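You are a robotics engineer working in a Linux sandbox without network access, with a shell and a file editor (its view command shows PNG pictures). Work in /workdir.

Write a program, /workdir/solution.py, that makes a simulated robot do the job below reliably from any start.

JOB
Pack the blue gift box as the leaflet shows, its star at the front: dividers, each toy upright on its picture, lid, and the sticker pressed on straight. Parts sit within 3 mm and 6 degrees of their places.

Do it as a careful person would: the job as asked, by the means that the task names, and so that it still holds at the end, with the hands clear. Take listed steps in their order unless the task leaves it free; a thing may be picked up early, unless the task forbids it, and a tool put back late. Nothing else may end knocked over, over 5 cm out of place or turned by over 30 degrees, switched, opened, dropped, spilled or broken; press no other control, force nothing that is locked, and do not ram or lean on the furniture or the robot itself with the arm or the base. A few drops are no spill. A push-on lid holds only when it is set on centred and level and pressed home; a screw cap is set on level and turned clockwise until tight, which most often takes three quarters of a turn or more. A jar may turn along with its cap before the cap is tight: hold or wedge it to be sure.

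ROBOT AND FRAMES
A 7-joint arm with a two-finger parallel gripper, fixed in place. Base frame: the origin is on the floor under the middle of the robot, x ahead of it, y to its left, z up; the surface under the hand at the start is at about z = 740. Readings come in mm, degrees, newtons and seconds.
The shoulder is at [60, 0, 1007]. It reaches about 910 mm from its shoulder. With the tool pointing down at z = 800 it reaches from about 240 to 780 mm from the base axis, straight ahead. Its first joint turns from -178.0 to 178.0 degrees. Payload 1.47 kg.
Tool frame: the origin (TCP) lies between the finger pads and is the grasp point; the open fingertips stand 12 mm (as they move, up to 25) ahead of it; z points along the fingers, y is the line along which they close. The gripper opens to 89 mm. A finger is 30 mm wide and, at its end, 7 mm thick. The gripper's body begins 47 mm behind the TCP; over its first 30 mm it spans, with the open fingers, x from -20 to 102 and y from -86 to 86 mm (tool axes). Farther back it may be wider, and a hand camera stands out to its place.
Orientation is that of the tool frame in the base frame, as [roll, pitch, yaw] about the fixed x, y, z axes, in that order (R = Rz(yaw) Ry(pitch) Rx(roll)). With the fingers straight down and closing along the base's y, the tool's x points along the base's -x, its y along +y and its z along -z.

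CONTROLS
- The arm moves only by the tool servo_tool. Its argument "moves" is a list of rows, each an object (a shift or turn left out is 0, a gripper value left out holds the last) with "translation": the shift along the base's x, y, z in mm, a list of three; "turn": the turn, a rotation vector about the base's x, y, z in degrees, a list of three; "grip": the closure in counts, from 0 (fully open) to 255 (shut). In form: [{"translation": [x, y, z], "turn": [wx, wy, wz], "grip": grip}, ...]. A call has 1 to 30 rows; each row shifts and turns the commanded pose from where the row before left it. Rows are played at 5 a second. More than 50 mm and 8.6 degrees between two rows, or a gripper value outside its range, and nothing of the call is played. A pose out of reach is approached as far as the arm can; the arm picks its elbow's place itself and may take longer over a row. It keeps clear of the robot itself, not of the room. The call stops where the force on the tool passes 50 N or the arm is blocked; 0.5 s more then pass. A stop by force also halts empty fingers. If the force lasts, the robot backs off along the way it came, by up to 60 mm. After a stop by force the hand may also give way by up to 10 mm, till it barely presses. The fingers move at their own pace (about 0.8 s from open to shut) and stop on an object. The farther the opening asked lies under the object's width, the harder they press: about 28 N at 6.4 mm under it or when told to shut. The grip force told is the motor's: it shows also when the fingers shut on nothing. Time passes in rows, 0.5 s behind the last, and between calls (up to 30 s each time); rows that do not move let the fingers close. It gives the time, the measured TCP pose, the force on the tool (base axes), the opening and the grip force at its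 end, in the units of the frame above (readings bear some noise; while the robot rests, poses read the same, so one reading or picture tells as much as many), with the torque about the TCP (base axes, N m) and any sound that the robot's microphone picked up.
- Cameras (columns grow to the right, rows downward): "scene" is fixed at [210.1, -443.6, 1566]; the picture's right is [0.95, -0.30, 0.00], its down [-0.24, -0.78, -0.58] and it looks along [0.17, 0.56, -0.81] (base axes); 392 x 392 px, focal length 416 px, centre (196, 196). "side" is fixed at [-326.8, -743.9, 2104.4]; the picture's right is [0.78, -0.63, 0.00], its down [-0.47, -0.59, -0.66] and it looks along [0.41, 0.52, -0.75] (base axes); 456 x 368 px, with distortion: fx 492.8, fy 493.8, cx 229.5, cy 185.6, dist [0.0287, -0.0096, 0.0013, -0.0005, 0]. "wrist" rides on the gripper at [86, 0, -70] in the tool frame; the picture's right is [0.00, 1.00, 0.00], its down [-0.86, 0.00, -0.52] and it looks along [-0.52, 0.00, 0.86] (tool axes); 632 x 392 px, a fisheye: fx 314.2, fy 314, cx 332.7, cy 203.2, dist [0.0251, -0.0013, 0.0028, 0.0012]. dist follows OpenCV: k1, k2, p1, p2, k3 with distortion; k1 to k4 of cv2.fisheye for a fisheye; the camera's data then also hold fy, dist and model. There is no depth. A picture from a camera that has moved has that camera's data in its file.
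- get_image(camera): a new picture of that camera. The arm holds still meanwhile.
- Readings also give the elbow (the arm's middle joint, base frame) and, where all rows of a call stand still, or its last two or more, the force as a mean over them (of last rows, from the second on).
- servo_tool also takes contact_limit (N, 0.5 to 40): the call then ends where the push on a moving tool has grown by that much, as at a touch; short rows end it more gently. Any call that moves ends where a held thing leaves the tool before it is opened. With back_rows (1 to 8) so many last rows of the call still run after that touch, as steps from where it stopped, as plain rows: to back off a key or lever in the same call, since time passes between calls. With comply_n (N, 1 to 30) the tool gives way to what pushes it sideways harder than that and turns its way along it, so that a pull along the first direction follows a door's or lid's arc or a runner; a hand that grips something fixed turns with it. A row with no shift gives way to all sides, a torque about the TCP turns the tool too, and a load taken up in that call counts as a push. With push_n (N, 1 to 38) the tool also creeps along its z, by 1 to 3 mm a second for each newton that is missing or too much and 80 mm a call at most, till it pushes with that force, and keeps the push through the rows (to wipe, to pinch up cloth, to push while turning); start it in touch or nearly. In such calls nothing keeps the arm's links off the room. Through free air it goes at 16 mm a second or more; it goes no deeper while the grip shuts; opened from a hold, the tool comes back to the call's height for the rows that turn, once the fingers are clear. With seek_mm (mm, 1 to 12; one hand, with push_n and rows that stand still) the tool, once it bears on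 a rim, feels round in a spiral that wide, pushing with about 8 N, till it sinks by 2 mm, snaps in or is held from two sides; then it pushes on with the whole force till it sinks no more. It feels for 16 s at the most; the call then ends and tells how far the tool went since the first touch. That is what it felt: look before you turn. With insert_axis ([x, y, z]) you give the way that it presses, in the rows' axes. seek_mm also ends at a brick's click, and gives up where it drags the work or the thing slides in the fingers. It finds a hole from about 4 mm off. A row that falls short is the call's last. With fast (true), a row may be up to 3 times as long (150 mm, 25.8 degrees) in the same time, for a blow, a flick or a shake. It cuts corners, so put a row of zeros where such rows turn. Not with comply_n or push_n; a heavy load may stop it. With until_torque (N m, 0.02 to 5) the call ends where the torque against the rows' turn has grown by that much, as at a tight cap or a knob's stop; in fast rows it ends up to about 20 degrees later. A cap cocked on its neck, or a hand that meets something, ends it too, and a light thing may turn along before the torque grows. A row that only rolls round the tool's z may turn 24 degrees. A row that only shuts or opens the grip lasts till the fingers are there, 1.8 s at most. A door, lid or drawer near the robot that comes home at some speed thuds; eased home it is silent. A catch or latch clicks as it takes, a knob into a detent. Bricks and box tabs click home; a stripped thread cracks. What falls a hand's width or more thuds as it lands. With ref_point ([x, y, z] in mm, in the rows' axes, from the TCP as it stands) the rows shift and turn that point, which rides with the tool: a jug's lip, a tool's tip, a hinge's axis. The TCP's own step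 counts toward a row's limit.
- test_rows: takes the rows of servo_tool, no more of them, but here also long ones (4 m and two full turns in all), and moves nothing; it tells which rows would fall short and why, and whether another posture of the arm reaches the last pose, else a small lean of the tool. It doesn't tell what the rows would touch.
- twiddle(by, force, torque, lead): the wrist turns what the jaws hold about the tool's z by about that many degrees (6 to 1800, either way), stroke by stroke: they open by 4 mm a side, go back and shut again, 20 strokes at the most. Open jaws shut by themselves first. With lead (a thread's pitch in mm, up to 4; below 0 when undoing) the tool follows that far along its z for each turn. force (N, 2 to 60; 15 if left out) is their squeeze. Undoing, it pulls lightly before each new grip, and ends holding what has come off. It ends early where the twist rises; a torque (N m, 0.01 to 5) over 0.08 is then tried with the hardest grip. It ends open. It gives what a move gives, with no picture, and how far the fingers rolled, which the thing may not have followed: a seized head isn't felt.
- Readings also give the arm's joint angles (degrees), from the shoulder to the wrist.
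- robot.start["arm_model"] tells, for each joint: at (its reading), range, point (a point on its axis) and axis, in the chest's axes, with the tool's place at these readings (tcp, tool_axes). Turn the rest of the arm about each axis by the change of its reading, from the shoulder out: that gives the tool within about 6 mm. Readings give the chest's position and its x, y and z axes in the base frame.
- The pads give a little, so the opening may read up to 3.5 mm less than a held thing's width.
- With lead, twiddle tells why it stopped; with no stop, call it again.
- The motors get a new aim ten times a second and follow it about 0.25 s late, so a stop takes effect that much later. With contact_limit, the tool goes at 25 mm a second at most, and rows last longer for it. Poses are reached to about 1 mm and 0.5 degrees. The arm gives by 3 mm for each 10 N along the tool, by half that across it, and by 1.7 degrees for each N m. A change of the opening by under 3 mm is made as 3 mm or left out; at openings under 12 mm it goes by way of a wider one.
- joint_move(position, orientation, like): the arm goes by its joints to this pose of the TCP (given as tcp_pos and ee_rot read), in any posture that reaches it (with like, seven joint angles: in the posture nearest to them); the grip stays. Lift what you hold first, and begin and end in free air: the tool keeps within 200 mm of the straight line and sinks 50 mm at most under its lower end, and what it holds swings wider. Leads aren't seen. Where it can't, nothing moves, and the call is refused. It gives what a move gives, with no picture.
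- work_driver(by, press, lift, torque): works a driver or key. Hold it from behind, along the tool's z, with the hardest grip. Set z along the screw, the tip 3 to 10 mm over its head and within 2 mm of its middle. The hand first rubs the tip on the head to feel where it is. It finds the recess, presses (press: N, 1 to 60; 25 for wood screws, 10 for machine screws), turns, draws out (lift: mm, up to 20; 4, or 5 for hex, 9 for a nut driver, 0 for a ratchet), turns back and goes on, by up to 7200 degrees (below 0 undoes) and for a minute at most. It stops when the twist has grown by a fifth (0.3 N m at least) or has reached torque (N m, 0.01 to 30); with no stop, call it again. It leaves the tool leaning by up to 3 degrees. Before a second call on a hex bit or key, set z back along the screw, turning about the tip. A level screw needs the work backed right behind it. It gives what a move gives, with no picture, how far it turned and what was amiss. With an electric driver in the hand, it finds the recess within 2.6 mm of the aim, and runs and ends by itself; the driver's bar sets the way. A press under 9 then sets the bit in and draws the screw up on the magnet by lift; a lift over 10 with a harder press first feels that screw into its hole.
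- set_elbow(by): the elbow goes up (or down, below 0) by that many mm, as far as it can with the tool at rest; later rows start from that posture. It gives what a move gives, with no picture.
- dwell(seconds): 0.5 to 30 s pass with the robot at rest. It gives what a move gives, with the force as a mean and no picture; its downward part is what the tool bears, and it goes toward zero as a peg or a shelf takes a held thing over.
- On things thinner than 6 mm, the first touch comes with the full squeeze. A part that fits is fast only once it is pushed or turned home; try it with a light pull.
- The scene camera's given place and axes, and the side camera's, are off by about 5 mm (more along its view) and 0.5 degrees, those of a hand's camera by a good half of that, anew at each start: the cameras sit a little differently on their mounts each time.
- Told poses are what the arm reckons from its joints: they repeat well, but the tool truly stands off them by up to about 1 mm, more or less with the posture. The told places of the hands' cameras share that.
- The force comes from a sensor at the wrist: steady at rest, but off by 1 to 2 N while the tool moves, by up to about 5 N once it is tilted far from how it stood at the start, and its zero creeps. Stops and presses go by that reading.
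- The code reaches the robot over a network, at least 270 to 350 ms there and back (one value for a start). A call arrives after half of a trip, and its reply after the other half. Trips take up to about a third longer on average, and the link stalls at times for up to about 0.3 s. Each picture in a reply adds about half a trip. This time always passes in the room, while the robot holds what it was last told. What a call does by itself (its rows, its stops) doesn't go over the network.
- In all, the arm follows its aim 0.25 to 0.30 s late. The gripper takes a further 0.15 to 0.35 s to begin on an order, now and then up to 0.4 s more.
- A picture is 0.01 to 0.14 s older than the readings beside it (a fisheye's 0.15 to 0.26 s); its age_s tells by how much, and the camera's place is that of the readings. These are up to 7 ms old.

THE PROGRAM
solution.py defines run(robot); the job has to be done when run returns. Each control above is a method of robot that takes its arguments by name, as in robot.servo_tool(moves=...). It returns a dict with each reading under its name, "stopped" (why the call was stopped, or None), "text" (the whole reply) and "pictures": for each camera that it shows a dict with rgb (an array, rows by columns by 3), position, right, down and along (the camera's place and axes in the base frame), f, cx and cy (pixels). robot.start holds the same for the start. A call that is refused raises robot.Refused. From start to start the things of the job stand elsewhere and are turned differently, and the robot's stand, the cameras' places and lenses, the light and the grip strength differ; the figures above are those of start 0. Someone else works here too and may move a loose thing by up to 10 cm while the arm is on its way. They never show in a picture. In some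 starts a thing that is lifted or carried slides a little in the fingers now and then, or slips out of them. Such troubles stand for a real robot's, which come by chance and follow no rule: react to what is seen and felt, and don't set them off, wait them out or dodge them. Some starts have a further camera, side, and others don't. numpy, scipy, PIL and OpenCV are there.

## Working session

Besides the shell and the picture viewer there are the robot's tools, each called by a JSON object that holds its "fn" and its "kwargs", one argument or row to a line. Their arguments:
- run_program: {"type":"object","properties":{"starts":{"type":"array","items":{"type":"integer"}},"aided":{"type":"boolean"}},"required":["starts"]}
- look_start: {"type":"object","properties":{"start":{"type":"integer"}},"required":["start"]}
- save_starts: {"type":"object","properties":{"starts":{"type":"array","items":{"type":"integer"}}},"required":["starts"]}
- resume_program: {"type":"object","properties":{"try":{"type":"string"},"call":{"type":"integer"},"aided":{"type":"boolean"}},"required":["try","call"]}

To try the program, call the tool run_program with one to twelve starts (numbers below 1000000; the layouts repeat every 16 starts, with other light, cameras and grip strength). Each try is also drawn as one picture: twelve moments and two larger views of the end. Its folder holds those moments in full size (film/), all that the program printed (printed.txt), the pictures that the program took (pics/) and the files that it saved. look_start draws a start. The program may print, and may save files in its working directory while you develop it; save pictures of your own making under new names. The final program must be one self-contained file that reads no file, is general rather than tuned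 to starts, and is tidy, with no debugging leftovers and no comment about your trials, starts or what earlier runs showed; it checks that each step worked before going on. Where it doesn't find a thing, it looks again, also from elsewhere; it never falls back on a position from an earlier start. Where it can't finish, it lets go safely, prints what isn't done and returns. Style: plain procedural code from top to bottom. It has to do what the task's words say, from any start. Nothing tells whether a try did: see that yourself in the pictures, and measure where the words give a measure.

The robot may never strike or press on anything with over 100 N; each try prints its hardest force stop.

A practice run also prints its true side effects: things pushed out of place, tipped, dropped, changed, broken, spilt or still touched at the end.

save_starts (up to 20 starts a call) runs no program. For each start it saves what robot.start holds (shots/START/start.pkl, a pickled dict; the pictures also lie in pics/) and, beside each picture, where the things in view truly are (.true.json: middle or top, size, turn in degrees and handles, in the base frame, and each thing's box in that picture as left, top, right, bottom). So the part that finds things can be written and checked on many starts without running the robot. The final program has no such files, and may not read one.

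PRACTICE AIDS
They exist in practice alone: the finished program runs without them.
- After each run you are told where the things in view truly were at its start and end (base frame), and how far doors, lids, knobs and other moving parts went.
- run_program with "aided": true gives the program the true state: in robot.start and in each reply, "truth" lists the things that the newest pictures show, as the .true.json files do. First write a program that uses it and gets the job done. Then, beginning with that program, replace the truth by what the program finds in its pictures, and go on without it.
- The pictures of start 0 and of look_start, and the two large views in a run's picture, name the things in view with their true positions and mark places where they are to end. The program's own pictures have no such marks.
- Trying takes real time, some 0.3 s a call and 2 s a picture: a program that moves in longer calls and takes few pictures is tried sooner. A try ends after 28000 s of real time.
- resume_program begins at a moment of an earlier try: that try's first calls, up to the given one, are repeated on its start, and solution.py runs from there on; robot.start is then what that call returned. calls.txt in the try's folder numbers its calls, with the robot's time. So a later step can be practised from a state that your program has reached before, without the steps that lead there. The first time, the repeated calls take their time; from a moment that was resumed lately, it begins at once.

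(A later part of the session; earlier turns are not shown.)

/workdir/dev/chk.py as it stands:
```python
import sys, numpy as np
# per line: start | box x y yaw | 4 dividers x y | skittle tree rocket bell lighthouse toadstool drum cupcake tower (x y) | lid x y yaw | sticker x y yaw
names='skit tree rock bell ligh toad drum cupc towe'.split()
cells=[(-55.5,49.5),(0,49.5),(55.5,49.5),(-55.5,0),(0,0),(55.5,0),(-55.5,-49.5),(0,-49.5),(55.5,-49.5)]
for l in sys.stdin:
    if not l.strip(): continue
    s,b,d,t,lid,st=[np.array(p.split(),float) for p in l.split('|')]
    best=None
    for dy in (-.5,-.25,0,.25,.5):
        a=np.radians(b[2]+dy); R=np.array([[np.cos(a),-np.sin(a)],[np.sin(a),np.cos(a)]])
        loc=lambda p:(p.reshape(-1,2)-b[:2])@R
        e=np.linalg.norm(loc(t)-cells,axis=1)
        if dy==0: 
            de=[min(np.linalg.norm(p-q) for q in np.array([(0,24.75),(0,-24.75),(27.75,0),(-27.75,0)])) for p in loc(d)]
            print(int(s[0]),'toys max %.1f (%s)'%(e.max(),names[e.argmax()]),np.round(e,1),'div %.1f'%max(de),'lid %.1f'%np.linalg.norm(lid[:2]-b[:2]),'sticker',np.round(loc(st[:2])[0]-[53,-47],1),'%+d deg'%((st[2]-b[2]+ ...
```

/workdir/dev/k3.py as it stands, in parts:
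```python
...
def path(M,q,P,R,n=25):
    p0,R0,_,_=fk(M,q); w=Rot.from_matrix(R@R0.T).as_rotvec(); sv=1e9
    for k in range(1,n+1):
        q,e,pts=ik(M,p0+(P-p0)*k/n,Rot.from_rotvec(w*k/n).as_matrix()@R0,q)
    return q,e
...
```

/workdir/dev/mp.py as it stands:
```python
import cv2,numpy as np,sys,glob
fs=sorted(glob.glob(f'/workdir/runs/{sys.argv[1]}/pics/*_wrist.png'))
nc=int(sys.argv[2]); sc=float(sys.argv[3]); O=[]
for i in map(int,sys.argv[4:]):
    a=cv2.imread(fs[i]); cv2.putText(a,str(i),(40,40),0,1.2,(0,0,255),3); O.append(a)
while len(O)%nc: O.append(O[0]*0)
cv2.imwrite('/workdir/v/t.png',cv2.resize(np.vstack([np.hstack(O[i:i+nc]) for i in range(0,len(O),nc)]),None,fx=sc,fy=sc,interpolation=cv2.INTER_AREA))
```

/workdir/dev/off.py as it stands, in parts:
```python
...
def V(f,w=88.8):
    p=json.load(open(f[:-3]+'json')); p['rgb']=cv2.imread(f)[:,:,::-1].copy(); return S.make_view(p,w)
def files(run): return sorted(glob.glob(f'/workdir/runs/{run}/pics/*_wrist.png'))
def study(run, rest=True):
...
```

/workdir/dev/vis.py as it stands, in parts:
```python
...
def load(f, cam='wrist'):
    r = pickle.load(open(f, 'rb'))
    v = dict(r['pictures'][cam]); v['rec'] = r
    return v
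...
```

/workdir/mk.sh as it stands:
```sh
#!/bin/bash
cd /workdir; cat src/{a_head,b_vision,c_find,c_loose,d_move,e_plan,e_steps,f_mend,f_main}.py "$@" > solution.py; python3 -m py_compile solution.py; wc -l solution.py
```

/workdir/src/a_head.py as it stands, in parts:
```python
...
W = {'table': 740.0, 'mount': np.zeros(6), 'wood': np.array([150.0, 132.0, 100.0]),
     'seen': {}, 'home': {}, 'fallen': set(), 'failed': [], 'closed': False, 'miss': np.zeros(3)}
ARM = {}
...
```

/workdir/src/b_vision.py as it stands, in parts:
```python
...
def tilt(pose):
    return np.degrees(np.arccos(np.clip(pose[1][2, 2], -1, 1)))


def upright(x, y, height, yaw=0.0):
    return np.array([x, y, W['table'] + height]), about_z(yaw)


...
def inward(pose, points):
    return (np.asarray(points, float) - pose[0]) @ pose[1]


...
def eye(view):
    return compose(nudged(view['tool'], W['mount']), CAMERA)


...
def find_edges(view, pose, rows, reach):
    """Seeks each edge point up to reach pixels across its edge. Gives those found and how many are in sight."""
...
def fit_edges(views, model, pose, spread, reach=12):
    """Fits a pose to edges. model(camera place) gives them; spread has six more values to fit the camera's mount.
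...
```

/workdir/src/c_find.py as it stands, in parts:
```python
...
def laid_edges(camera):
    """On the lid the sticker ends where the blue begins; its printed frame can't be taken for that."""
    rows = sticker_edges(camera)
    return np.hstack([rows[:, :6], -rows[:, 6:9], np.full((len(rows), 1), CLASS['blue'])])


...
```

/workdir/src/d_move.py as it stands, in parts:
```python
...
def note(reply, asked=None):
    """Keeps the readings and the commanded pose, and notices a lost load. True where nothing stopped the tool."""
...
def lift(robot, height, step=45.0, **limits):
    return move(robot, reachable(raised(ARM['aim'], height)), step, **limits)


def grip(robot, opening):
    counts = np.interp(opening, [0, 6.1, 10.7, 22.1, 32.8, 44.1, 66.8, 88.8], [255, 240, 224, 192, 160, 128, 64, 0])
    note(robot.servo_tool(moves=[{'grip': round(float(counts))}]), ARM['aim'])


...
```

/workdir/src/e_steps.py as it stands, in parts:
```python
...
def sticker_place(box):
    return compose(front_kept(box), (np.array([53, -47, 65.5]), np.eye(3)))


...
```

```bash
cd /workdir && cat > /tmp/c2.txt <<'EOF'
1059|272 559 -43|256 542 252 578 289 577 293 540|266 633 306 595 345 557 231 597 274 560 312 520 199 561 239 523 278 484|272 560 -43|279 490 -44
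1062|522 238 179|522 213 549 237 522 262 495 238|576 186 521 190 466 189 576 236 521 238 466 239 577 287 523 287 468 288|522 238 179|470 285 179
1064|508 285 -95|533 283 505 257 483 287 511 312|563 335 557 280 551 225 513 341 508 284 503 230 462 344 458 289 453 233|508 285 -95|456 235 -95
1065|496 162 -84|520 165 493 190 471 160 498 135|540 221 546 168 551 112 490 217 496 162 501 106 442 212 447 157 451 102|496 162 96|454 105 -84
1066|327 516 54|307 530 310 493 346 501 343 538|253 499 286 546 320 589 294 470 326 517 358 560 335 442 366 486 399 532|327 516 54|395 532 54
1067|269 498 59|290 486 283 522 248 511 254 475|197 476 226 523 253 571 240 450 268 499 297 545 284 425 312 473 340 521|269 499 60|336 521 60
1069|288 543 44|271 560 267 524 305 525 307 562|214 540 253 579 293 616 248 503 287 542 329 581 281 469 321 507 362 545|288 543 44|359 546 44
EOF
python3 dev/chk.py < /tmp/c2.txt; python3 - <<'EOF'
import glob,json,numpy as np
fs=sorted(glob.glob('/workdir/runs/115_start1068/pics/*_wrist.png')); print(len(fs))
calls=[l.split()[0] for l in open('/workdir/runs/115_start1068/calls.txt') if 'get_image' in l]
print(' '.join(f"{i}:#{calls[i-1]}({json.load(open(f[:-3]+'json'))['position'][0]:.0f},{json.load(open(f[:-3]+'json'))['position'][1]:.0f},{json.load(open(f[:-3]+'json'))['position'][2]-740:.0f})" for i,f in enumerate(fs) if i>=66))
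EOF
```

```text
1059 toys max 2.2 (ligh) [0.8 0.3 1.4 0.4 2.2 1.3 1.4 0.8 1.3] div 1.4 lid 1.0 sticker [-0.8  1.3] -1 deg
1062 toys max 1.8 (bell) [1.7 1.5 0.6 1.8 1.  0.5 1.4 0.5 0.8] div 0.9 lid 0.0 sticker [-0.2  0.9] +0 deg
1064 toys max 1.6 (drum) [1.3 0.8 1.5 0.7 1.  0.3 1.6 0.8 1.3] div 0.9 lid 0.0 sticker [ 1.3 -0.4] +0 deg
1065 toys max 1.6 (towe) [1.5 1.1 0.  0.3 0.  1.1 1.  0.3 1.6] div 1.1 lid 0.0 sticker [-0.7 -0.7] +0 deg
1066 toys max 1.9 (toad) [1.8 1.3 1.1 1.2 1.4 1.9 0.6 1.4 0.7] div 1.1 lid 0.0 sticker [-0.1  1.4] +0 deg
1067 toys max 2.2 (rock) [1.  0.8 2.2 0.6 1.4 0.8 1.2 0.8 0.9] div 1.1 lid 1.0 sticker [1.2 1.4] +1 deg
1069 toys max 1.5 (drum) [0.3 0.7 1.3 1.4 1.4 1.2 1.5 1.4 1. ] div 1.1 lid 0.0 sticker [ 0.2 -0.2] +0 deg
203
66:#401(554,251,246) 67:#404(421,71,316) 68:#407(467,241,316) 69:#410(296,287,316) 70:#413(250,116,317) 71:#416(437,-220,398) 72:#419(497,-3,399) 73:#422(440,215,399) 74:#425(282,376,399) 75:#428(64,436,399) 76:#431(-155,380,398) 77:#435(425,109,237) 78:#439(459,232,237) 79:#443(336,268,237) 80:#447(300,144,237) 81:#451(443,-416,400) 82:#454(600,-169,399) 83:#457(612,124,399) 84:#460(476,382,399) 85:#463(230,539,399) 86:#466(-63,551,399) 87:#470(578,-168,238) 88:#474(682,-94,237) 89:#478(608,11,237) 90:#482(504,-63,237) 91:#496(555,251,247) 92:#499(571,-209,317) 93:#502(716,-108,317) 94:#505(616,37,317) 95:#508(469,-64,317) 96:#511(573,-173,237) 97:#515(679,-100,237) 98:#519(605,6,236) 99:#523(501,-67,237) 100:#527(436,-220,399) 101:#530(497,-2,399) 102:#533(440,215,400) 103:#536(282,376,399) 104:#539(64,436,399) 105:#542(-155,379,399) 106:#546(423,109,237) 107:#550(457,233,236) 108:#554(333,267,237) 109:#558(298,143,237) 110:#562(443,-416,399) 111:#565(600,-169,398) 112:#568(612,124,399) 113:#571(476,382,399) 114:#574(230,539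,399) 115:#577(-63,551,400) 116:#581(576,-170,237) 117:#585(680,-96,237) 118:#589(607,9,237) 119:#593(502,-65,237) 120:#607(554,252,247) 121:#610(571,-209,317) 122:#613(716,-107,317) 123:#616(615,38,317) 124:#619(470,-64,317) 125:#622(573,-173,237) 126:#626(679,-101,237) 127:#630(606,5,237) 128:#634(501,-68,237) 129:#638(437,-220,400) 130:#641(496,-3,399) 131:#644(440,216,399) 132:#647(281,376,399) 133:#650(63,436,399) 134:#653(-155,379,399) 135:#657(424,109,237) 136:#661(458,233,236) 137:#665(334,267,237) 138:#669(300,143,237) 139:#673(444,-416,399) 140:#676(600,-168,399) 141:#679(612,124,399) 142:#682(477,382,399) 143:#685(229,539,399) 144:#688(-63,550,399) 145:#692(576,-170,236) 146:#696(681,-95,237) 147:#700(608,9,237) 148:#704(502,-64,236) 149:#718(555,251,247) 150:#721(572,-208,317) 151:#724(716,-106,316) 152:#727(615,39,317) 153:#730(471,-63,317) 154:#733(572,-174,236) 155:#737(678,-101,237) 156:#741(604,4,238) 157:#745(499,-68,237) 158:#749(436,-220,398) 159:#752(497,-3,399) 160:#755(440,216,400) 161:#758(281,376,399) 162:#761(64,436,399) 163:#764(-155,379,399) 164:#768(423,108,237) 165:#772(458,231,237) 166:#776(335,267,237) 167:#780(300,144,237) 168:#784(443,-415,400) 169:#787(600,-169,399) 170:#790(612,123,399) 171:#793(476,382,399) 172:#796(229,538,399) 173:#799(-63,551,399) 174:#803(579,-169,238) 175:#807(683,-95,237) 176:#811(609,9,237) 177:#815(504,-64,237) 178:#829(554,251,247) 179:#832(569,-209,317) 180:#835(715,-107,317) 181:#838(614,38,317) 182:#841(468,-64,317) 183:#844(573,-173,237) 184:#848(678,-100,236) 185:#852(605,6,237) 186:#856(499,-68,237) 187:#860(437,-221,399) 188:#863(496,-3,399) 189:#866(440,215,399) 190:#869(281,376,399) 191:#872(64,436,399) 192:#875(-155,379,399) 193:#878(-56,450,398) 194:#881(229,539,399) 195:#884(476,382,399) 196:#887(612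,123,399) 197:#890(600,-169,399) 198:#893(443,-416,399) 199:#896(577,-169,238) 200:#900(682,-95,237) 201:#904(607,10,237) 202:#908(502,-64,237)
```

```bash
cd /workdir && python3 dev/mp.py 115_start1068 4 0.55 60 61 62 63 64 65 66 67 68 69 70 73; sed -n 380,403p runs/115_start1068/calls.txt | tr '\n' ';'; sed -n '/^def free_hand/,/^def goal/p' src/e_steps.py; sed -n '/^def awkwardness/,/^def toy_grasp/p' src/e_plan.py
```

```text
380 685.3 s servo_tool;381 686.7 s servo_tool;382 688.1 s servo_tool;383 690.4 s servo_tool;384 690.8 s get_image;385 693.8 s servo_tool;386 694.0 s get_image;387 696.3 s servo_tool;388 697.7 s servo_tool;389 698.8 s servo_tool;390 700.8 s servo_tool;391 702.5 s servo_tool;392 704.2 s servo_tool;393 706.5 s servo_tool;394 708.3 s servo_tool;395 709.7 s servo_tool;396 711.2 s servo_tool;397 712.7 s servo_tool;398 714.9 s servo_tool;399 717.4 s joint_move;400 718.5 s servo_tool;401 718.9 s get_image;402 722.1 s joint_move;403 723.2 s servo_tool;def free_hand(robot, for_good):
    """Sets a load down where it was taken, and leaves the hand above the things. It keeps the sticker for a new try."""
    if LOAD.get('kind') == 'sticker' and not for_good:
        lift(robot, 60, 5)
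        return
    if LOAD:
        source = LOAD['source']
        lift(robot, max(source[0][2] + 75 - ARM['pose'][0][2], 0), 15)
        travel(robot, raised(source, 75))
        sink(robot, source)
    let_go(robot, 10)


def leave_here(robot):
    """Lowers any load where the hand stands, until it bears, and lets go."""
    if LOAD:
        give_up_load()
        lift(robot, W['table'] - ARM['pose'][0][2], 4, contact_limit=5)
    let_go(robot, 10)


def goal(place):
def awkwardness(tool, opening, around):
    """What speaks against a tool pose among things."""
    gap = clearance(tool, opening, around)
    return max(12 - gap, 0) ** 2 + 50 * max(1.5 - gap, 0) + effort(tool)


def steep_enough(axes):
    return axes[2, 2] < -0.56 and PITCHES[0] <= -np.degrees(np.arcsin(axes[2, 0])) <= PITCHES[1]


def backed(tool, distance):
    """The tool pose a distance higher up, in the plane between the fingers."""
    return tool[0] + distance * unit(UP - tool[1][:, 1] * tool[1][2, 1]), tool[1]


def tip_height(tool, opening):
    """The height of the fingertips' lowest corner."""
    return outward(tool, grid((-15, 15), (-opening / 2 - 7, opening / 2 + 7), (tip_reach(opening),)))[:, 2].min()


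def kept_above(tool, opening, level):
    return backed(tool, max(level - tip_height(tool, opening), 0) / np.sqrt(1 - tool[1][2, 1] ** 2))


def bite(tool, width, points):
    """How far inside the outline of the pads the deepest of these points lies."""
    x, _, z = inward(tool, points).T
    return np.minimum(15 - abs(x), tip_reach(width) - z).max()


def toy_width(kind, low, high):
    return 2 * np.interp(np.arange(low, high), *np.array(TOYS[kind][0]).T, right=0).max()


def toy_grasp(kind, pose):
```

View /workdir/v/t.png

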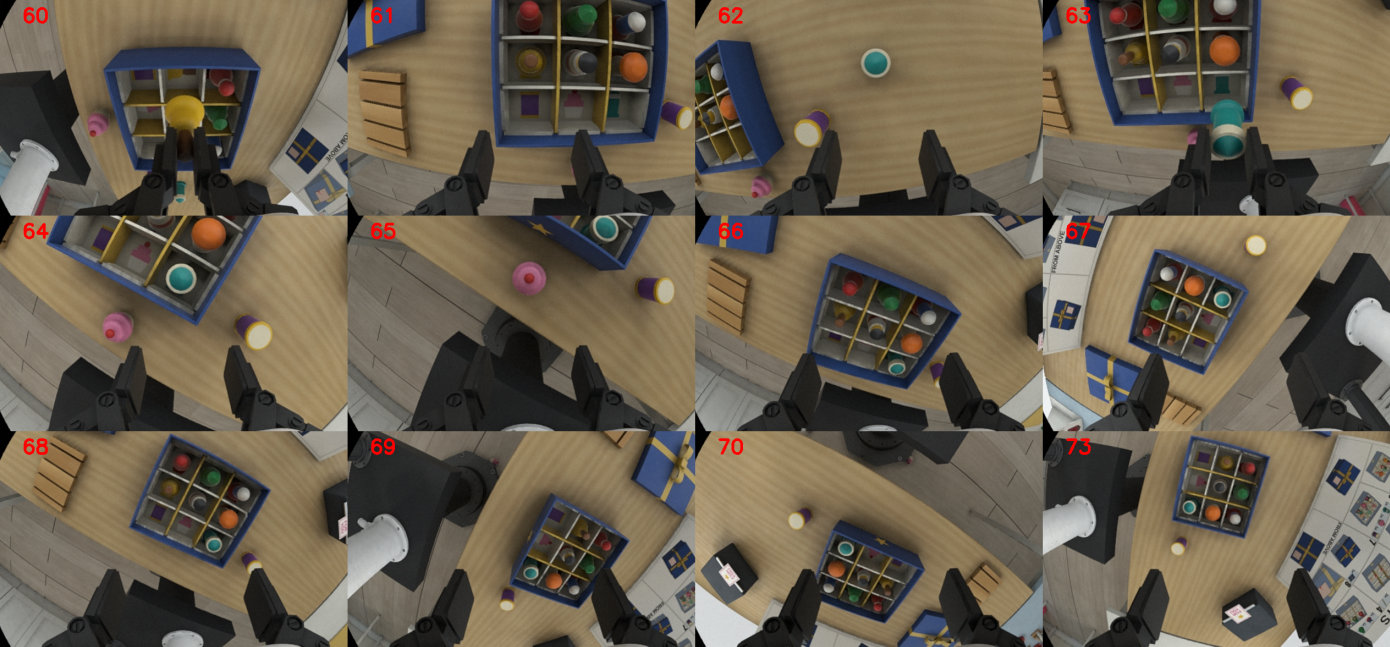

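```bash
cd /workdir && cat > dev/pr15.py <<'EOF'


def _s(robot, tag, pic=True):
    T = [t for t in robot.get_image(camera='wrist')['truth'] if 'cupcake' in t['name']] if pic else []
    print(tag, ARM['pose'][0], 'lean', round(180 - tilt(ARM['pose']), 1), 'w', ARM['width'], [(inward(ARM['pose'], t['centre']).round(1), t['centre'], t['tilt']) for t in T])


def run(robot):
    note(robot.start); _s(robot, 'start')
    grip(robot, 0); _s(robot, 'grip')
    for k in range(4):
        print(lift(robot, 20, 8), end=' '); _s(robot, k)
    robot.dwell(seconds=2); _s(robot, 'end')
EOF
./mk.sh dev/pr15.py
```

```text
2015 solution.py
```

{"fn": "resume_program", "kwargs": {
  "try": "115_start1068",
  "call": 390,
  "aided": true
}}

```text
start 1068: the program ran to its end; ended at 714 s after 13 calls; force stops 0; side effects: tb cupcake is still touched; picture: runs/116_start1068/film.png
truly, at the start (base frame, mm): toy gift box middle [455.0, 254.0, 771.0], turned -87.0 degrees; long divider middle [330.0, 476.0, 763.0], turned -95.0 degrees; short divider middle [296.0, 479.0, 763.0], turned -95.0 degrees; long divider middle [398.0, 471.0, 763.0], turned -95.0 degrees; short divider middle [364.0, 474.0, 763.0], turned -95.0 degrees; wooden skittle middle [296.0, 222.0, 766.0], turned -65.0 degrees; wooden tree middle [527.0, 67.0, 766.0], turned -86.0 degrees; wooden rocket middle [475.0, -137.0, 766.0], turned -123.0 degrees; wooden bell middle [322.0, 75.0, 766.0], turned 166.0 degrees; wooden lighthouse middle [589.0, 155.0, 766.0], turned 119.0 degrees; wooden toadstool middle [411.0, -205.0, 766.0], turned -98.0 degrees; wooden drum middle [389.0, 31.0, 763.0], turned 142.0 degrees; wooden cupcake middle [302.0, 163.0, 766.0], turned -158.0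 degrees; wooden tower middle [447.0, -56.0, 766.0], turned 99.0 degrees; ribboned lid middle [535.0, 493.0, 762.0], turned 99.0 degrees; gift sticker middle [582.0, -81.0, 816.0], turned -122.0 degrees
truly, at the end (base frame, mm): toy gift box middle [434.0, 192.0, 771.0], turned -85.0 degrees; long divider middle [458.0, 194.0, 762.0], turned -85.0 degrees; short divider middle [432.0, 219.0, 762.0], turned -175.0 degrees; long divider middle [409.0, 190.0, 762.0], turned -85.0 degrees; short divider middle [436.0, 165.0, 762.0], turned -175.0 degrees; wooden skittle middle [478.0, 252.0, 770.0], turned -111.0 degrees; wooden tree middle [483.0, 197.0, 770.0], turned -86.0 degrees; wooden rocket middle [488.0, 141.0, 770.0], turned -94.0 degrees; wooden bell middle [430.0, 246.0, 770.0], turned -119.0 degrees; wooden lighthouse middle [435.0, 193.0, 770.0], turned 44.0 degrees; wooden toadstool middle [439.0, 137.0, 770.0], turned 22.0 degrees; wooden drum middle [389.0, 31.0, 763.0], turned 142.0 degrees; wooden cupcake middle [303.0, 163.0, 846.0], turned -158.0 degrees; wooden tower middle [388.0, 133.0, 770.0], turned 115.0 degrees; ribboned lid middle [535.0, 493.0, 762.0], turned 99.0 degrees; gift sticker middle [582.0, -81.0, 816.0], turned -122.0 degrees
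start [302.5 162.7 802.4] lean 0.1 w 36.0 [(array([-0.2, -0.5, 36.4]), [302.0, 163.0, 766.0], 0)]
grip [302.8 162.7 802.6] lean 0.1 w 21.6 [(array([ 0.3, -0.1, 36.6]), [303.0, 163.0, 766.0], 0)]
True 0 [303.1 162.4 822.4] lean 0.1 w 21.6 [(array([ 0.3, -0.5, 36.4]), [303.0, 163.0, 786.0], 0)]
True 1 [303.  161.9 842.7] lean 0.1 w 21.6 [(array([ 0.1, -0. , 36.7]), [303.0, 162.0, 806.0], 0)]
True 2 [302.9 162.9 862.8] lean 0.1 w 21.6 [(array([ 0.1,  0. , 36.8]), [303.0, 163.0, 826.0], 0)]
True 3 [302.7 163.  882.8] lean 0.1 w 21.6 [(array([ 0.2,  0.2, 36.8]), [303.0, 163.0, 846.0], 0)]
end [302.7 163.  882.8] lean 0.1 w 21.6 [(array([ 0.2,  0.2, 36.8]), [303.0, 163.0, 846.0], 0)]
```

```bash
cd /workdir && ./mk.sh && cmp solution.py final_v8.py && echo same
```

```text
2002 solution.py
same
```

{"fn": "run_program", "kwargs": {
  "starts": [1070,1071,1072,1073,1074,1075,1076,1077]
}}

```text
start 1070: the program ran to its end; ended at 1088 s after 595 calls; force stops 0; side effects: none; picture: runs/117_start1070/film.png
truly, at the start (base frame, mm): toy gift box middle [298.0, 489.0, 771.0], turned -41.0 degrees; long divider middle [55.0, 587.0, 763.0], turned -32.0 degrees; short divider middle [37.0, 558.0, 763.0], turned -32.0 degrees; long divider middle [92.0, 645.0, 763.0], turned -32.0 degrees; short divider middle [74.0, 616.0, 763.0], turned -32.0 degrees; wooden skittle middle [422.0, 397.0, 766.0], turned -39.0 degrees; wooden tree middle [459.0, 341.0, 766.0], turned 148.0 degrees; wooden rocket middle [509.0, 492.0, 766.0], turned 171.0 degrees; wooden bell middle [391.0, 183.0, 766.0], turned -98.0 degrees; wooden lighthouse middle [237.0, 621.0, 766.0], turned 168.0 degrees; wooden toadstool middle [351.0, 327.0, 766.0], turned 36.0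 degrees; wooden drum middle [561.0, 178.0, 763.0], turned -159.0 degrees; wooden cupcake middle [440.0, 547.0, 766.0], turned 68.0 degrees; wooden tower middle [201.0, 388.0, 766.0], turned 18.0 degrees; ribboned lid middle [171.0, 744.0, 762.0], turned -45.0 degrees; gift sticker middle [567.0, 399.0, 816.0], turned -68.0 degrees
truly, at the end (base frame, mm): toy gift box middle [297.0, 500.0, 771.0], turned -42.0 degrees; long divider middle [314.0, 518.0, 762.0], turned -42.0 degrees; short divider middle [318.0, 482.0, 762.0], turned -132.0 degrees; long divider middle [281.0, 481.0, 762.0], turned -42.0 degrees; short divider middle [277.0, 518.0, 762.0], turned -132.0 degrees; wooden skittle middle [289.0, 572.0, 770.0], turned -40.0 degrees; wooden tree middle [331.0, 536.0, 770.0], turned 163.0 degrees; wooden rocket middle [372.0, 499.0, 770.0], turned 51.0 degrees; wooden bell middle [257.0, 536.0, 770.0], turned 7.0 degrees; wooden lighthouse middle [298.0, 500.0, 770.0], turned 168.0 degrees; wooden toadstool middle [339.0, 462.0, 770.0], turned 126.0 degrees; wooden drum middle [223.0, 499.0, 767.0], turned 79.0 degrees; wooden cupcake middle [263.0, 464.0, 770.0], turned -10.0 degrees; wooden tower middle [306.0, 426.0, 770.0], turned 3.0 degrees; ribboned lid middle [297.0, 500.0, 806.0], turned -42.0 degrees; gift sticker middle [306.0, 431.0, 805.0], turned -41.0 degrees
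Not done: sticker, because the sticker is not on the lid.

start 1071: the program ran to its end; ended at 1416 s after 726 calls; force stops 0; side effects: none; picture: runs/117_start1071/film.png
truly, at the start (base frame, mm): toy gift box middle [470.0, 237.0, 771.0], turned -92.0 degrees; long divider middle [286.0, 392.0, 763.0], turned -93.0 degrees; short divider middle [252.0, 394.0, 763.0], turned -93.0 degrees; long divider middle [354.0, 389.0, 763.0], turned -93.0 degrees; short divider middle [320.0, 391.0, 763.0], turned -93.0 degrees; wooden skittle middle [451.0, -123.0, 766.0], turned 89.0 degrees; wooden tree middle [355.0, 30.0, 766.0], turned 177.0 degrees; wooden rocket middle [334.0, 213.0, 766.0], turned 86.0 degrees; wooden bell middle [263.0, -64.0, 766.0], turned -13.0 degrees; wooden lighthouse middle [449.0, 76.0, 766.0], turned -87.0 degrees; wooden toadstool middle [376.0, -33.0, 766.0], turned -22.0 degrees; wooden drum middle [245.0, 182.0, 763.0], turned 122.0 degrees; wooden cupcake middle [361.0, -96.0, 766.0], turned -162.0 degrees; wooden tower middle [306.0, -147.0, 766.0], turned -11.0 degrees; ribboned lid middle [496.0, 473.0, 762.0], turned -99.0 degrees; gift sticker middle [537.0, -58.0, 816.0], turned -126.0 degrees
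truly, at the end (base frame, mm): toy gift box middle [478.0, 250.0, 771.0], turned -91.0 degrees; long divider middle [502.0, 249.0, 762.0], turned -91.0 degrees; short divider middle [478.0, 277.0, 762.0], turned -1.0 degrees; long divider middle [453.0, 250.0, 762.0], turned -91.0 degrees; short divider middle [477.0, 222.0, 762.0], turned 179.0 degrees; wooden skittle middle [529.0, 303.0, 770.0], turned 104.0 degrees; wooden tree middle [527.0, 250.0, 770.0], turned 159.0 degrees; wooden rocket middle [525.0, 195.0, 770.0], turned 42.0 degrees; wooden bell middle [478.0, 304.0, 770.0], turned 92.0 degrees; wooden lighthouse middle [477.0, 250.0, 770.0], turned -102.0 degrees; wooden toadstool middle [478.0, 194.0, 770.0], turned 68.0 degrees; wooden drum middle [430.0, 305.0, 767.0], turned 79.0 degrees; wooden cupcake middle [430.0, 251.0, 770.0], turned -147.0 degrees; wooden tower middle [427.0, 195.0, 770.0], turned 21.0 degrees; ribboned lid middle [478.0, 250.0, 806.0], turned -91.0 degrees; gift sticker middle [430.0, 198.0, 805.0], turned -91.0 degrees
The gift box is packed.

start 1072: the program ran to its end; ended at 1905 s after 856 calls; force stops 0; side effects: tb toadstool on the floor; picture: runs/117_start1072/film.png
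truly, at the start (base frame, mm): toy gift box middle [479.0, 163.0, 771.0], turned -89.0 degrees; long divider middle [356.0, 451.0, 763.0], turned -77.0 degrees; short divider middle [323.0, 444.0, 763.0], turned -77.0 degrees; long divider middle [423.0, 466.0, 763.0], turned -77.0 degrees; short divider middle [390.0, 459.0, 763.0], turned -77.0 degrees; wooden skittle middle [333.0, -241.0, 766.0], turned -172.0 degrees; wooden tree middle [415.0, -26.0, 766.0], turned -120.0 degrees; wooden rocket middle [562.0, -111.0, 766.0], turned -168.0 degrees; wooden bell middle [590.0, 23.0, 766.0], turned 13.0 degrees; wooden lighthouse middle [356.0, 197.0, 766.0], turned 69.0 degrees; wooden toadstool middle [279.0, 25.0, 766.0], turned -101.0 degrees; wooden drum middle [290.0, 252.0, 763.0], turned -27.0 degrees; wooden cupcake middle [349.0, 280.0, 766.0], turned -160.0 degrees; wooden tower middle [391.0, -210.0, 766.0], turned -69.0 degrees; ribboned lid middle [547.0, 405.0, 762.0], turned -90.0 degrees; gift sticker middle [610.0, -116.0, 816.0], turned -96.0 degrees
truly, at the end (base frame, mm): toy gift box middle [485.0, 172.0, 771.0], turned -89.0 degrees; long divider middle [509.0, 172.0, 762.0], turned -89.0 degrees; short divider middle [485.0, 144.0, 762.0], turned -179.0 degrees; long divider middle [460.0, 171.0, 762.0], turned -89.0 degrees; short divider middle [484.0, 199.0, 762.0], turned -179.0 degrees; wooden skittle middle [533.0, 228.0, 770.0], turned -127.0 degrees; wooden tree middle [534.0, 173.0, 770.0], turned -120.0 degrees; wooden rocket middle [536.0, 118.0, 770.0], turned 100.0 degrees; wooden bell middle [590.0, 23.0, 766.0], turned 13.0 degrees; wooden lighthouse middle [356.0, 197.0, 766.0], turned 69.0 degrees; wooden toadstool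 middle [614.0, -101.0, 15.0], turned 95.0 degrees; wooden drum middle [290.0, 252.0, 763.0], turned -27.0 degrees; wooden cupcake middle [349.0, 280.0, 766.0], turned -160.0 degrees; wooden tower middle [391.0, -210.0, 766.0], turned -69.0 degrees; ribboned lid middle [547.0, 405.0, 762.0], turned -90.0 degrees; gift sticker middle [610.0, -116.0, 816.0], turned -96.0 degrees
Not done: toys, lid, sticker, because the toadstool was not found.

start 1073: the program ran to its end; ended at 966 s after 522 calls; force stops 0; side effects: none; picture: runs/117_start1073/film.png
truly, at the start (base frame, mm): toy gift box middle [442.0, 187.0, 771.0], turned -75.0 degrees; long divider middle [303.0, 417.0, 763.0], turned -95.0 degrees; short divider middle [269.0, 420.0, 763.0], turned -95.0 degrees; long divider middle [370.0, 411.0, 763.0], turned -95.0 degrees; short divider middle [337.0, 414.0, 763.0], turned -95.0 degrees; wooden skittle middle [379.0, -6.0, 766.0], turned 26.0 degrees; wooden tree middle [453.0, -229.0, 766.0], turned 25.0 degrees; wooden rocket middle [211.0, 285.0, 766.0], turned -143.0 degrees; wooden bell middle [296.0, 58.0, 766.0], turned -89.0 degrees; wooden lighthouse middle [284.0, 258.0, 766.0], turned 53.0 degrees; wooden toadstool middle [248.0, 174.0, 766.0], turned 85.0 degrees; wooden drum middle [302.0, -101.0, 763.0], turned -166.0 degrees; wooden cupcake middle [375.0, -146.0, 766.0], turned 30.0 degrees; wooden tower middle [519.0, 23.0, 766.0], turned -21.0 degrees; ribboned lid middle [496.0, 420.0, 762.0], turned -89.0 degrees; gift sticker middle [478.0, -115.0, 816.0], turned -75.0 degrees
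truly, at the end (base frame, mm): toy gift box middle [451.0, 198.0, 771.0], turned -74.0 degrees; long divider middle [428.0, 191.0, 762.0], turned -74.0 degrees; short divider middle [459.0, 172.0, 762.0], turned -163.0 degrees; long divider middle [475.0, 205.0, 762.0], turned -74.0 degrees; short divider middle [443.0, 225.0, 762.0], turned -164.0 degrees; wooden skittle middle [483.0, 266.0, 770.0], turned 42.0 degrees; wooden tree middle [499.0, 213.0, 770.0], turned 70.0 degrees; wooden rocket middle [513.0, 160.0, 770.0], turned 172.0 degrees; wooden bell middle [435.0, 253.0, 770.0], turned 2.0 degrees; wooden lighthouse middle [451.0, 199.0, 770.0], turned 23.0 degrees; wooden toadstool middle [467.0, 145.0, 770.0], turned 145.0 degrees; wooden drum middle [389.0, 237.0, 767.0], turned -120.0 degrees; wooden cupcake middle [403.0, 185.0, 770.0], turned 76.0 degrees; wooden tower middle [419.0, 132.0, 770.0], turned -6.0 degrees; ribboned lid middle [451.0, 198.0, 806.0], turned -73.0 degrees; gift sticker middle [421.0, 134.0, 805.0], turned -73.0 degrees
The gift box is packed.

start 1074: the program ran to its end; ended at 1041 s after 573 calls; force stops 0; side effects: none; picture: runs/117_start1074/film.png
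truly, at the start (base frame, mm): toy gift box middle [251.0, 545.0, 771.0], turned -51.0 degrees; long divider middle [14.0, 604.0, 763.0], turned -48.0 degrees; short divider middle [-11.0, 582.0, 763.0], turned -48.0 degrees; long divider middle [65.0, 650.0, 763.0], turned -48.0 degrees; short divider middle [39.0, 627.0, 763.0], turned -48.0 degrees; wooden skittle middle [481.0, 356.0, 766.0], turned 91.0 degrees; wooden tree middle [306.0, 380.0, 766.0], turned -129.0 degrees; wooden rocket middle [424.0, 163.0, 766.0], turned -35.0 degrees; wooden bell middle [421.0, 558.0, 766.0], turned -173.0 degrees; wooden lighthouse middle [311.0, 671.0, 766.0], turned -41.0 degrees; wooden toadstool middle [479.0, 261.0, 766.0], turned 160.0 degrees; wooden drum middle [376.0, 477.0, 763.0], turned -106.0 degrees; wooden cupcake middle [340.0, 301.0, 766.0], turned 135.0 degrees; wooden tower middle [510.0, 153.0, 766.0], turned 159.0 degrees; ribboned lid middle [153.0, 749.0, 762.0], turned -48.0 degrees; gift sticker middle [517.0, 441.0, 816.0], turned -75.0 degrees
truly, at the end (base frame, mm): toy gift box middle [253.0, 545.0, 771.0], turned -49.0 degrees; long divider middle [235.0, 529.0, 762.0], turned -49.0 degrees; short divider middle [236.0, 566.0, 762.0], turned -139.0 degrees; long divider middle [272.0, 561.0, 762.0], turned -49.0 degrees; short divider middle [271.0, 524.0, 762.0], turned -139.0 degrees; wooden skittle middle [254.0, 618.0, 770.0], turned 91.0 degrees; wooden tree middle [291.0, 577.0, 770.0], turned -144.0 degrees; wooden rocket middle [327.0, 535.0, 770.0], turned -20.0 degrees; wooden bell middle [216.0, 587.0, 770.0], turned -173.0 degrees; wooden lighthouse middle [253.0, 545.0, 770.0], turned -41.0 degrees; wooden toadstool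 middle [289.0, 502.0, 770.0], turned -95.0 degrees; wooden drum middle [180.0, 554.0, 767.0], turned -166.0 degrees; wooden cupcake middle [216.0, 513.0, 770.0], turned 135.0 degrees; wooden tower middle [252.0, 471.0, 770.0], turned -179.0 degrees; ribboned lid middle [254.0, 545.0, 806.0], turned -49.0 degrees; gift sticker middle [251.0, 474.0, 805.0], turned -49.0 degrees
The gift box is packed.

start 1075: the program ran to its end; ended at 932 s after 516 calls; force stops 0; side effects: none; picture: runs/117_start1075/film.png
truly, at the start (base frame, mm): toy gift box middle [274.0, 552.0, 771.0], turned -44.0 degrees; long divider middle [35.0, 600.0, 763.0], turned -54.0 degrees; short divider middle [8.0, 580.0, 763.0], turned -54.0 degrees; long divider middle [90.0, 640.0, 763.0], turned -54.0 degrees; short divider middle [63.0, 620.0, 763.0], turned -54.0 degrees; wooden skittle middle [88.0, 474.0, 766.0], turned -151.0 degrees; wooden tree middle [351.0, 375.0, 766.0], turned -34.0 degrees; wooden rocket middle [452.0, 528.0, 766.0], turned -142.0 degrees; wooden bell middle [353.0, 205.0, 766.0], turned -49.0 degrees; wooden lighthouse middle [502.0, 358.0, 766.0], turned -20.0 degrees; wooden toadstool middle [255.0, 393.0, 766.0], turned 73.0 degrees; wooden drum middle [288.0, 307.0, 763.0], turned 162.0 degrees; wooden cupcake middle [136.0, 429.0, 766.0], turned -145.0 degrees; wooden tower middle [451.0, 428.0, 766.0], turned -115.0 degrees; ribboned lid middle [136.0, 779.0, 762.0], turned -45.0 degrees; gift sticker middle [562.0, 447.0, 816.0], turned -44.0 degrees
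truly, at the end (base frame, mm): toy gift box middle [278.0, 560.0, 771.0], turned -43.0 degrees; long divider middle [295.0, 578.0, 762.0], turned -43.0 degrees; short divider middle [259.0, 579.0, 762.0], turned -133.0 degrees; long divider middle [262.0, 542.0, 762.0], turned -43.0 degrees; short divider middle [299.0, 541.0, 762.0], turned -133.0 degrees; wooden skittle middle [272.0, 634.0, 770.0], turned 164.0 degrees; wooden tree middle [312.0, 596.0, 770.0], turned -33.0 degrees; wooden rocket middle [353.0, 559.0, 770.0], turned 128.0 degrees; wooden bell middle [237.0, 597.0, 770.0], turned 57.0 degrees; wooden lighthouse middle [278.0, 559.0, 770.0], turned -5.0 degrees; wooden toadstool middle [320.0, 521.0, 770.0], turned 148.0 degrees; wooden drum middle [204.0, 561.0, 767.0], turned 162.0 degrees; wooden cupcake middle [244.0, 524.0, 770.0], turned -175.0 degrees; wooden tower middle [286.0, 485.0, 770.0], turned -114.0 degrees; ribboned lid middle [279.0, 560.0, 806.0], turned -42.0 degrees; gift sticker middle [287.0, 490.0, 805.0], turned -42.0 degrees
The gift box is packed.

start 1076: the program ran to its end; ended at 1265 s after 672 calls; force stops 0; side effects: none; picture: runs/117_start1076/film.png
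truly, at the start (base frame, mm): toy gift box middle [227.0, 522.0, 771.0], turned -51.0 degrees; long divider middle [-33.0, 567.0, 763.0], turned -40.0 degrees; short divider middle [-55.0, 541.0, 763.0], turned -40.0 degrees; long divider middle [11.0, 619.0, 763.0], turned -40.0 degrees; short divider middle [-11.0, 593.0, 763.0], turned -40.0 degrees; wooden skittle middle [398.0, 259.0, 766.0], turned 41.0 degrees; wooden tree middle [201.0, 360.0, 766.0], turned 143.0 degrees; wooden rocket middle [337.0, 158.0, 766.0], turned -87.0 degrees; wooden bell middle [121.0, 334.0, 766.0], turned -147.0 degrees; wooden lighthouse middle [333.0, 437.0, 766.0], turned -168.0 degrees; wooden toadstool middle [560.0, 287.0, 766.0], turned -120.0 degrees; wooden drum middle [97.0, 414.0, 763.0], turned 8.0 degrees; wooden cupcake middle [402.0, 525.0, 766.0], turned -117.0 degrees; wooden tower middle [209.0, 270.0, 766.0], turned 5.0 degrees; ribboned lid middle [106.0, 723.0, 762.0], turned -127.0 degrees; gift sticker middle [482.0, 404.0, 816.0], turned -51.0 degrees
truly, at the end (base frame, mm): toy gift box middle [228.0, 535.0, 771.0], turned -51.0 degrees; long divider middle [247.0, 551.0, 762.0], turned -51.0 degrees; short divider middle [245.0, 514.0, 762.0], turned -141.0 degrees; long divider middle [209.0, 520.0, 762.0], turned -51.0 degrees; short divider middle [211.0, 557.0, 762.0], turned -141.0 degrees; wooden skittle middle [232.0, 608.0, 770.0], turned 40.0 degrees; wooden tree middle [266.0, 566.0, 770.0], turned 113.0 degrees; wooden rocket middle [301.0, 523.0, 770.0], turned -72.0 degrees; wooden bell middle [194.0, 577.0, 770.0], turned -102.0 degrees; wooden lighthouse middle [229.0, 536.0, 770.0], turned 133.0 degrees; wooden toadstool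 middle [265.0, 492.0, 770.0], turned -15.0 degrees; wooden drum middle [155.0, 548.0, 767.0], turned -8.0 degrees; wooden cupcake middle [190.0, 505.0, 770.0], turned 107.0 degrees; wooden tower middle [224.0, 461.0, 770.0], turned -8.0 degrees; ribboned lid middle [228.0, 536.0, 806.0], turned -51.0 degrees; gift sticker middle [226.0, 466.0, 805.0], turned -51.0 degrees
The gift box is packed.

start 1077: the program ran to its end; ended at 974 s after 516 calls; force stops 0; side effects: none; picture: runs/117_start1077/film.png
truly, at the start (base frame, mm): toy gift box middle [467.0, 298.0, 771.0], turned 27.0 degrees; long divider middle [336.0, 545.0, 763.0], turned -82.0 degrees; short divider middle [303.0, 541.0, 763.0], turned -82.0 degrees; long divider middle [404.0, 555.0, 763.0], turned -82.0 degrees; short divider middle [370.0, 550.0, 763.0], turned -82.0 degrees; wooden skittle middle [311.0, 49.0, 766.0], turned -20.0 degrees; wooden tree middle [563.0, 131.0, 766.0], turned 25.0 degrees; wooden rocket middle [424.0, -237.0, 766.0], turned 57.0 degrees; wooden bell middle [440.0, -128.0, 766.0], turned 49.0 degrees; wooden lighthouse middle [408.0, -48.0, 766.0], turned -63.0 degrees; wooden toadstool middle [353.0, -79.0, 766.0], turned 5.0 degrees; wooden drum middle [401.0, 49.0, 763.0], turned 157.0 degrees; wooden cupcake middle [302.0, 319.0, 766.0], turned 172.0 degrees; wooden tower middle [611.0, -121.0, 766.0], turned -111.0 degrees; ribboned lid middle [550.0, 531.0, 762.0], turned 85.0 degrees; gift sticker middle [509.0, 1.0, 816.0], turned -77.0 degrees
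truly, at the end (base frame, mm): toy gift box middle [471.0, 301.0, 771.0], turned 27.0 degrees; long divider middle [483.0, 279.0, 762.0], turned -153.0 degrees; short divider middle [446.0, 288.0, 762.0], turned -63.0 degrees; long divider middle [460.0, 323.0, 762.0], turned -153.0 degrees; short divider middle [496.0, 313.0, 762.0], turned -63.0 degrees; wooden skittle middle [399.0, 321.0, 770.0], turned 84.0 degrees; wooden tree middle [448.0, 345.0, 770.0], turned 130.0 degrees; wooden rocket middle [497.0, 369.0, 770.0], turned -152.0 degrees; wooden bell middle [421.0, 275.0, 770.0], turned 93.0 degrees; wooden lighthouse middle [471.0, 301.0, 770.0], turned 57.0 degrees; wooden toadstool middle [520.0, 324.0, 770.0], turned 51.0 degrees; wooden drum middle [446.0, 233.0, 767.0], turned -98.0 degrees; wooden cupcake middle [494.0, 256.0, 770.0], turned -127.0 degrees; wooden tower middle [543.0, 282.0, 770.0], turned 24.0 degrees; ribboned lid middle [472.0, 301.0, 806.0], turned 27.0 degrees; gift sticker middle [541.0, 284.0, 805.0], turned 27.0 degrees
The gift box is packed.
```

```bash
cd /workdir && cat > /tmp/c3.txt <<'EOF'
1070|297 500 -42|314 518 318 482 281 481 277 518|289 572 331 536 372 499 257 536 298 500 339 462 223 499 263 464 306 426|297 500 -42|306 431 -41
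1071|478 250 -91|502 249 478 277 453 250 477 222|529 303 527 250 525 195 478 304 477 250 478 194 430 305 430 251 427 195|478 250 -91|430 198 -91
1073|451 198 -74|428 191 459 172 475 205 443 225|483 266 499 213 513 160 435 253 451 199 467 145 389 237 403 185 419 132|451 198 -73|421 134 -73
1074|253 545 -49|235 529 236 566 272 561 271 524|254 618 291 577 327 535 216 587 253 545 289 502 180 554 216 513 252 471|254 545 -49|251 474 -49
1075|278 560 -43|295 578 259 579 262 542 299 541|272 634 312 596 353 559 237 597 278 559 320 521 204 561 244 524 286 485|279 560 -42|287 490 -42
1076|228 535 -51|247 551 245 514 209 520 211 557|232 608 266 566 301 523 194 577 229 536 265 492 155 548 190 505 224 461|228 536 -51|226 466 -51
1077|471 301 27|483 279 446 288 460 323 496 313|399 321 448 345 497 369 421 275 471 301 520 324 446 233 494 256 543 282|472 301 27|541 284 27
EOF
python3 dev/chk.py < /tmp/c3.txt; python3 - <<'EOF'
import glob,json,numpy as np
fs=sorted(glob.glob('/workdir/runs/117_start1072/pics/*_wrist.png')); print(len(fs))
L=[l.split() for l in open('/workdir/runs/117_start1072/calls.txt')]
calls=[l[0] for l in L if 'get_image' in l]
print(' '.join(f"{i}:#{calls[i-1]}({json.load(open(f[:-3]+'json'))['position'][0]:.0f},{json.load(open(f[:-3]+'json'))['position'][1]:.0f},{json.load(open(f[:-3]+'json'))['position'][2]-740:.0f})" for i,f in enumerate(fs) if 36<=i<72))
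print(len(glob.glob('/workdir/runs/117_start1070/pics/*_wrist.png')))
EOF
python3 dev/mp.py 117_start1070 3 0.7 -8 -7 -1; cp v/t.png v/t2.png
```

```text
1070 toys max 1.9 (skit) [1.9 1.2 0.9 1.7 1.  1.1 1.4 1.2 0.9] div 0.8 lid 0.0 sticker [-0.1  1.7] +1 deg
1071 toys max 2.0 (rock) [1.7 1.  2.  1.8 1.  1.1 1.5 1.5 0.7] div 0.9 lid 0.0 sticker [-0.2 -0.1] +0 deg
1073 toys max 1.9 (rock) [1.  1.4 1.9 1.8 1.  0.8 1.1 0.8 1. ] div 0.8 lid 0.0 sticker [0.3 0.5] +1 deg
1074 toys max 1.4 (skit) [1.4 0.8 0.6 0.6 0.  1.2 0.9 0.6 0.4] div 1.2 lid 1.0 sticker [-0.7 -1.1] +0 deg
1075 toys max 1.8 (toad) [0.8 0.3 0.9 0.9 1.  1.8 0.7 0.3 1.5] div 1.3 lid 1.0 sticker [1.3 1.9] +1 deg
1076 toys max 2.1 (toad) [1.4 0.5 0.4 1.5 1.4 2.1 1.1 1.2 0.5] div 0.7 lid 1.0 sticker [-0.6  2. ] +0 deg
1077 toys max 2.4 (drum) [1.1 0.5 1.6 1.  0.  2.2 2.4 1.  0.1] div 0.8 lid 1.0 sticker [1.7 0.1] +0 deg
190
36:#220(368,-18,238) 37:#242(605,222,247) 38:#245(326,-245,317) 39:#248(486,-180,317) 40:#251(421,-19,317) 41:#254(261,-84,317) 42:#257(336,-209,238) 43:#261(451,-162,237) 44:#265(404,-46,237) 45:#269(288,-94,237) 46:#291(606,222,247) 47:#294(346,-122,318) 48:#297(468,1,317) 49:#300(346,122,317) 50:#303(223,-0,317) 51:#306(345,-89,238) 52:#310(433,-1,237) 53:#314(345,86,237) 54:#318(258,-1,237) 55:#323(344,-1,207) 56:#333(622,122,222) 57:#342(534,119,206) 58:#346(414,-25,207) 59:#356(619,176,222) 60:#365(532,174,207) 61:#369(331,-239,207) 62:#379(618,232,222) 63:#388(531,230,206) 64:#392(275,26,279) 65:#406(606,221,247) 66:#409(294,-95,316) 67:#412(401,41,317) 68:#415(264,148,317) 69:#418(158,12,318) 70:#421(496,23,237) 71:#425(559,131,237)
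91
```

View /workdir/v/t2.png

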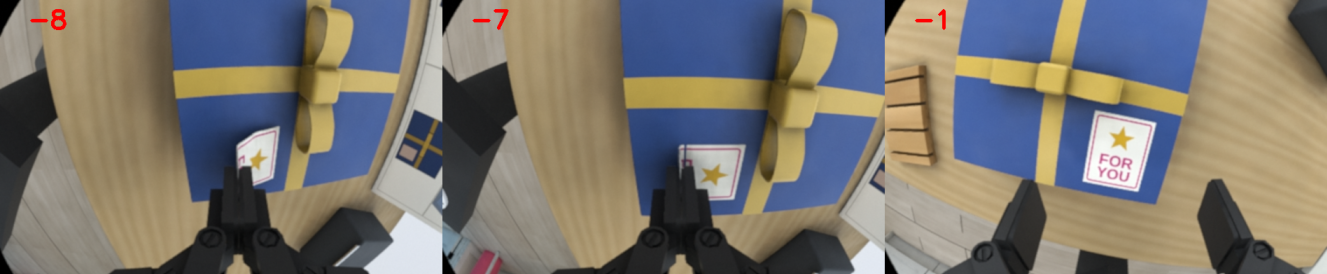

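```bash
cd /workdir && cat > dev/b70.py <<'EOF'
import sys; sys.path.insert(0,'/workdir/dev')
from off import *
run='117_start1070'; study(run,False); W['closed']=True; W['seen']['box']=S.upright(297,500,0,-42); fs=files(run)
v=V(fs[-1]); box,q=S.fit_edges([v],S.box_edges,W['seen']['box'],S.STANDING,16); print(box[0],q,W['mount']); place=S.sticker_place(box)
for reach in (6,10,16):
    p,q=S.fit_edges([v],S.laid_edges,place,S.STANDING,reach); print(reach,S.inward(place,p[0]),q)
pal=np.array([[150,132,100],[255,255,255],[20,20,20],[30,60,200],[255,220,0],[220,0,0],[0,160,0],[0,170,170],[130,0,180],[255,130,200],[255,130,0],[100,50,10]],np.uint8)
K=3; ims=[cv2.resize(a,None,fx=K,fy=K,interpolation=cv2.INTER_NEAREST) for a in (np.clip(v['rgb'],0,255).astype(np.uint8),pal[v['class'].argmax(0)])]
rows=S.laid_edges(S.inward(place,S.eye(v)[0])); hit=S.find_edges(v,place,rows,16)
for im in ims:
    for p in hit[1]: cv2.circle(im,tuple(((p+.5)*K).astype(int).tolist()),2,(255,0,255),-1)
cv2.imwrite('/workdir/v/t2.png',np.hstack([im[int(130*K):int(300*K),int(250*K):int(430*K)] for im in ims])[:,:,::-1])
EOF
python3 dev/b70.py; python3 dev/mp.py 117_start1072 4 0.5 36 37 55 64 65 66 67 69; sed -n '220,242p;392,404p' runs/117_start1072/calls.txt | cut -d' ' -f1,2,4 | sed 's/servo_tool/s/' | tr '\n' ';'
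```

```text
[297.2 499.6 740. ] 0.9828571428571429 [ 0.2 -2.8 -1.7  0.  -0.  -0.1]
6 [-1.   1.8  0. ] 0.5
10 [-0.9  1.8  0. ] 0.5
16 [-0.9  1.8  0. ] 0.5
220 450.7 get_image;221 454.5 s;222 455.8 s;223 461.5 joint_move;224 462.8 s;225 463.9 s;226 466.8 s;227 468.9 s;228 470.6 s;229 472.1 s;230 475.2 s;231 476.3 s;232 477.5 s;233 482.2 s;234 484.9 s;235 486.6 s;236 488.1 s;237 489.4 s;238 491.1 s;239 492.6 s;240 495.5 joint_move;241 497.4 s;242 497.8 get_image;392 826.3 get_image;393 828.6 s;394 830.3 s;395 831.5 s;396 833.6 s;397 835.6 s;398 837.4 s;399 839.1 s;400 840.6 s;401 842.1 s;402 843.5 s;403 845.8 s;404 848.6 joint_move;
```

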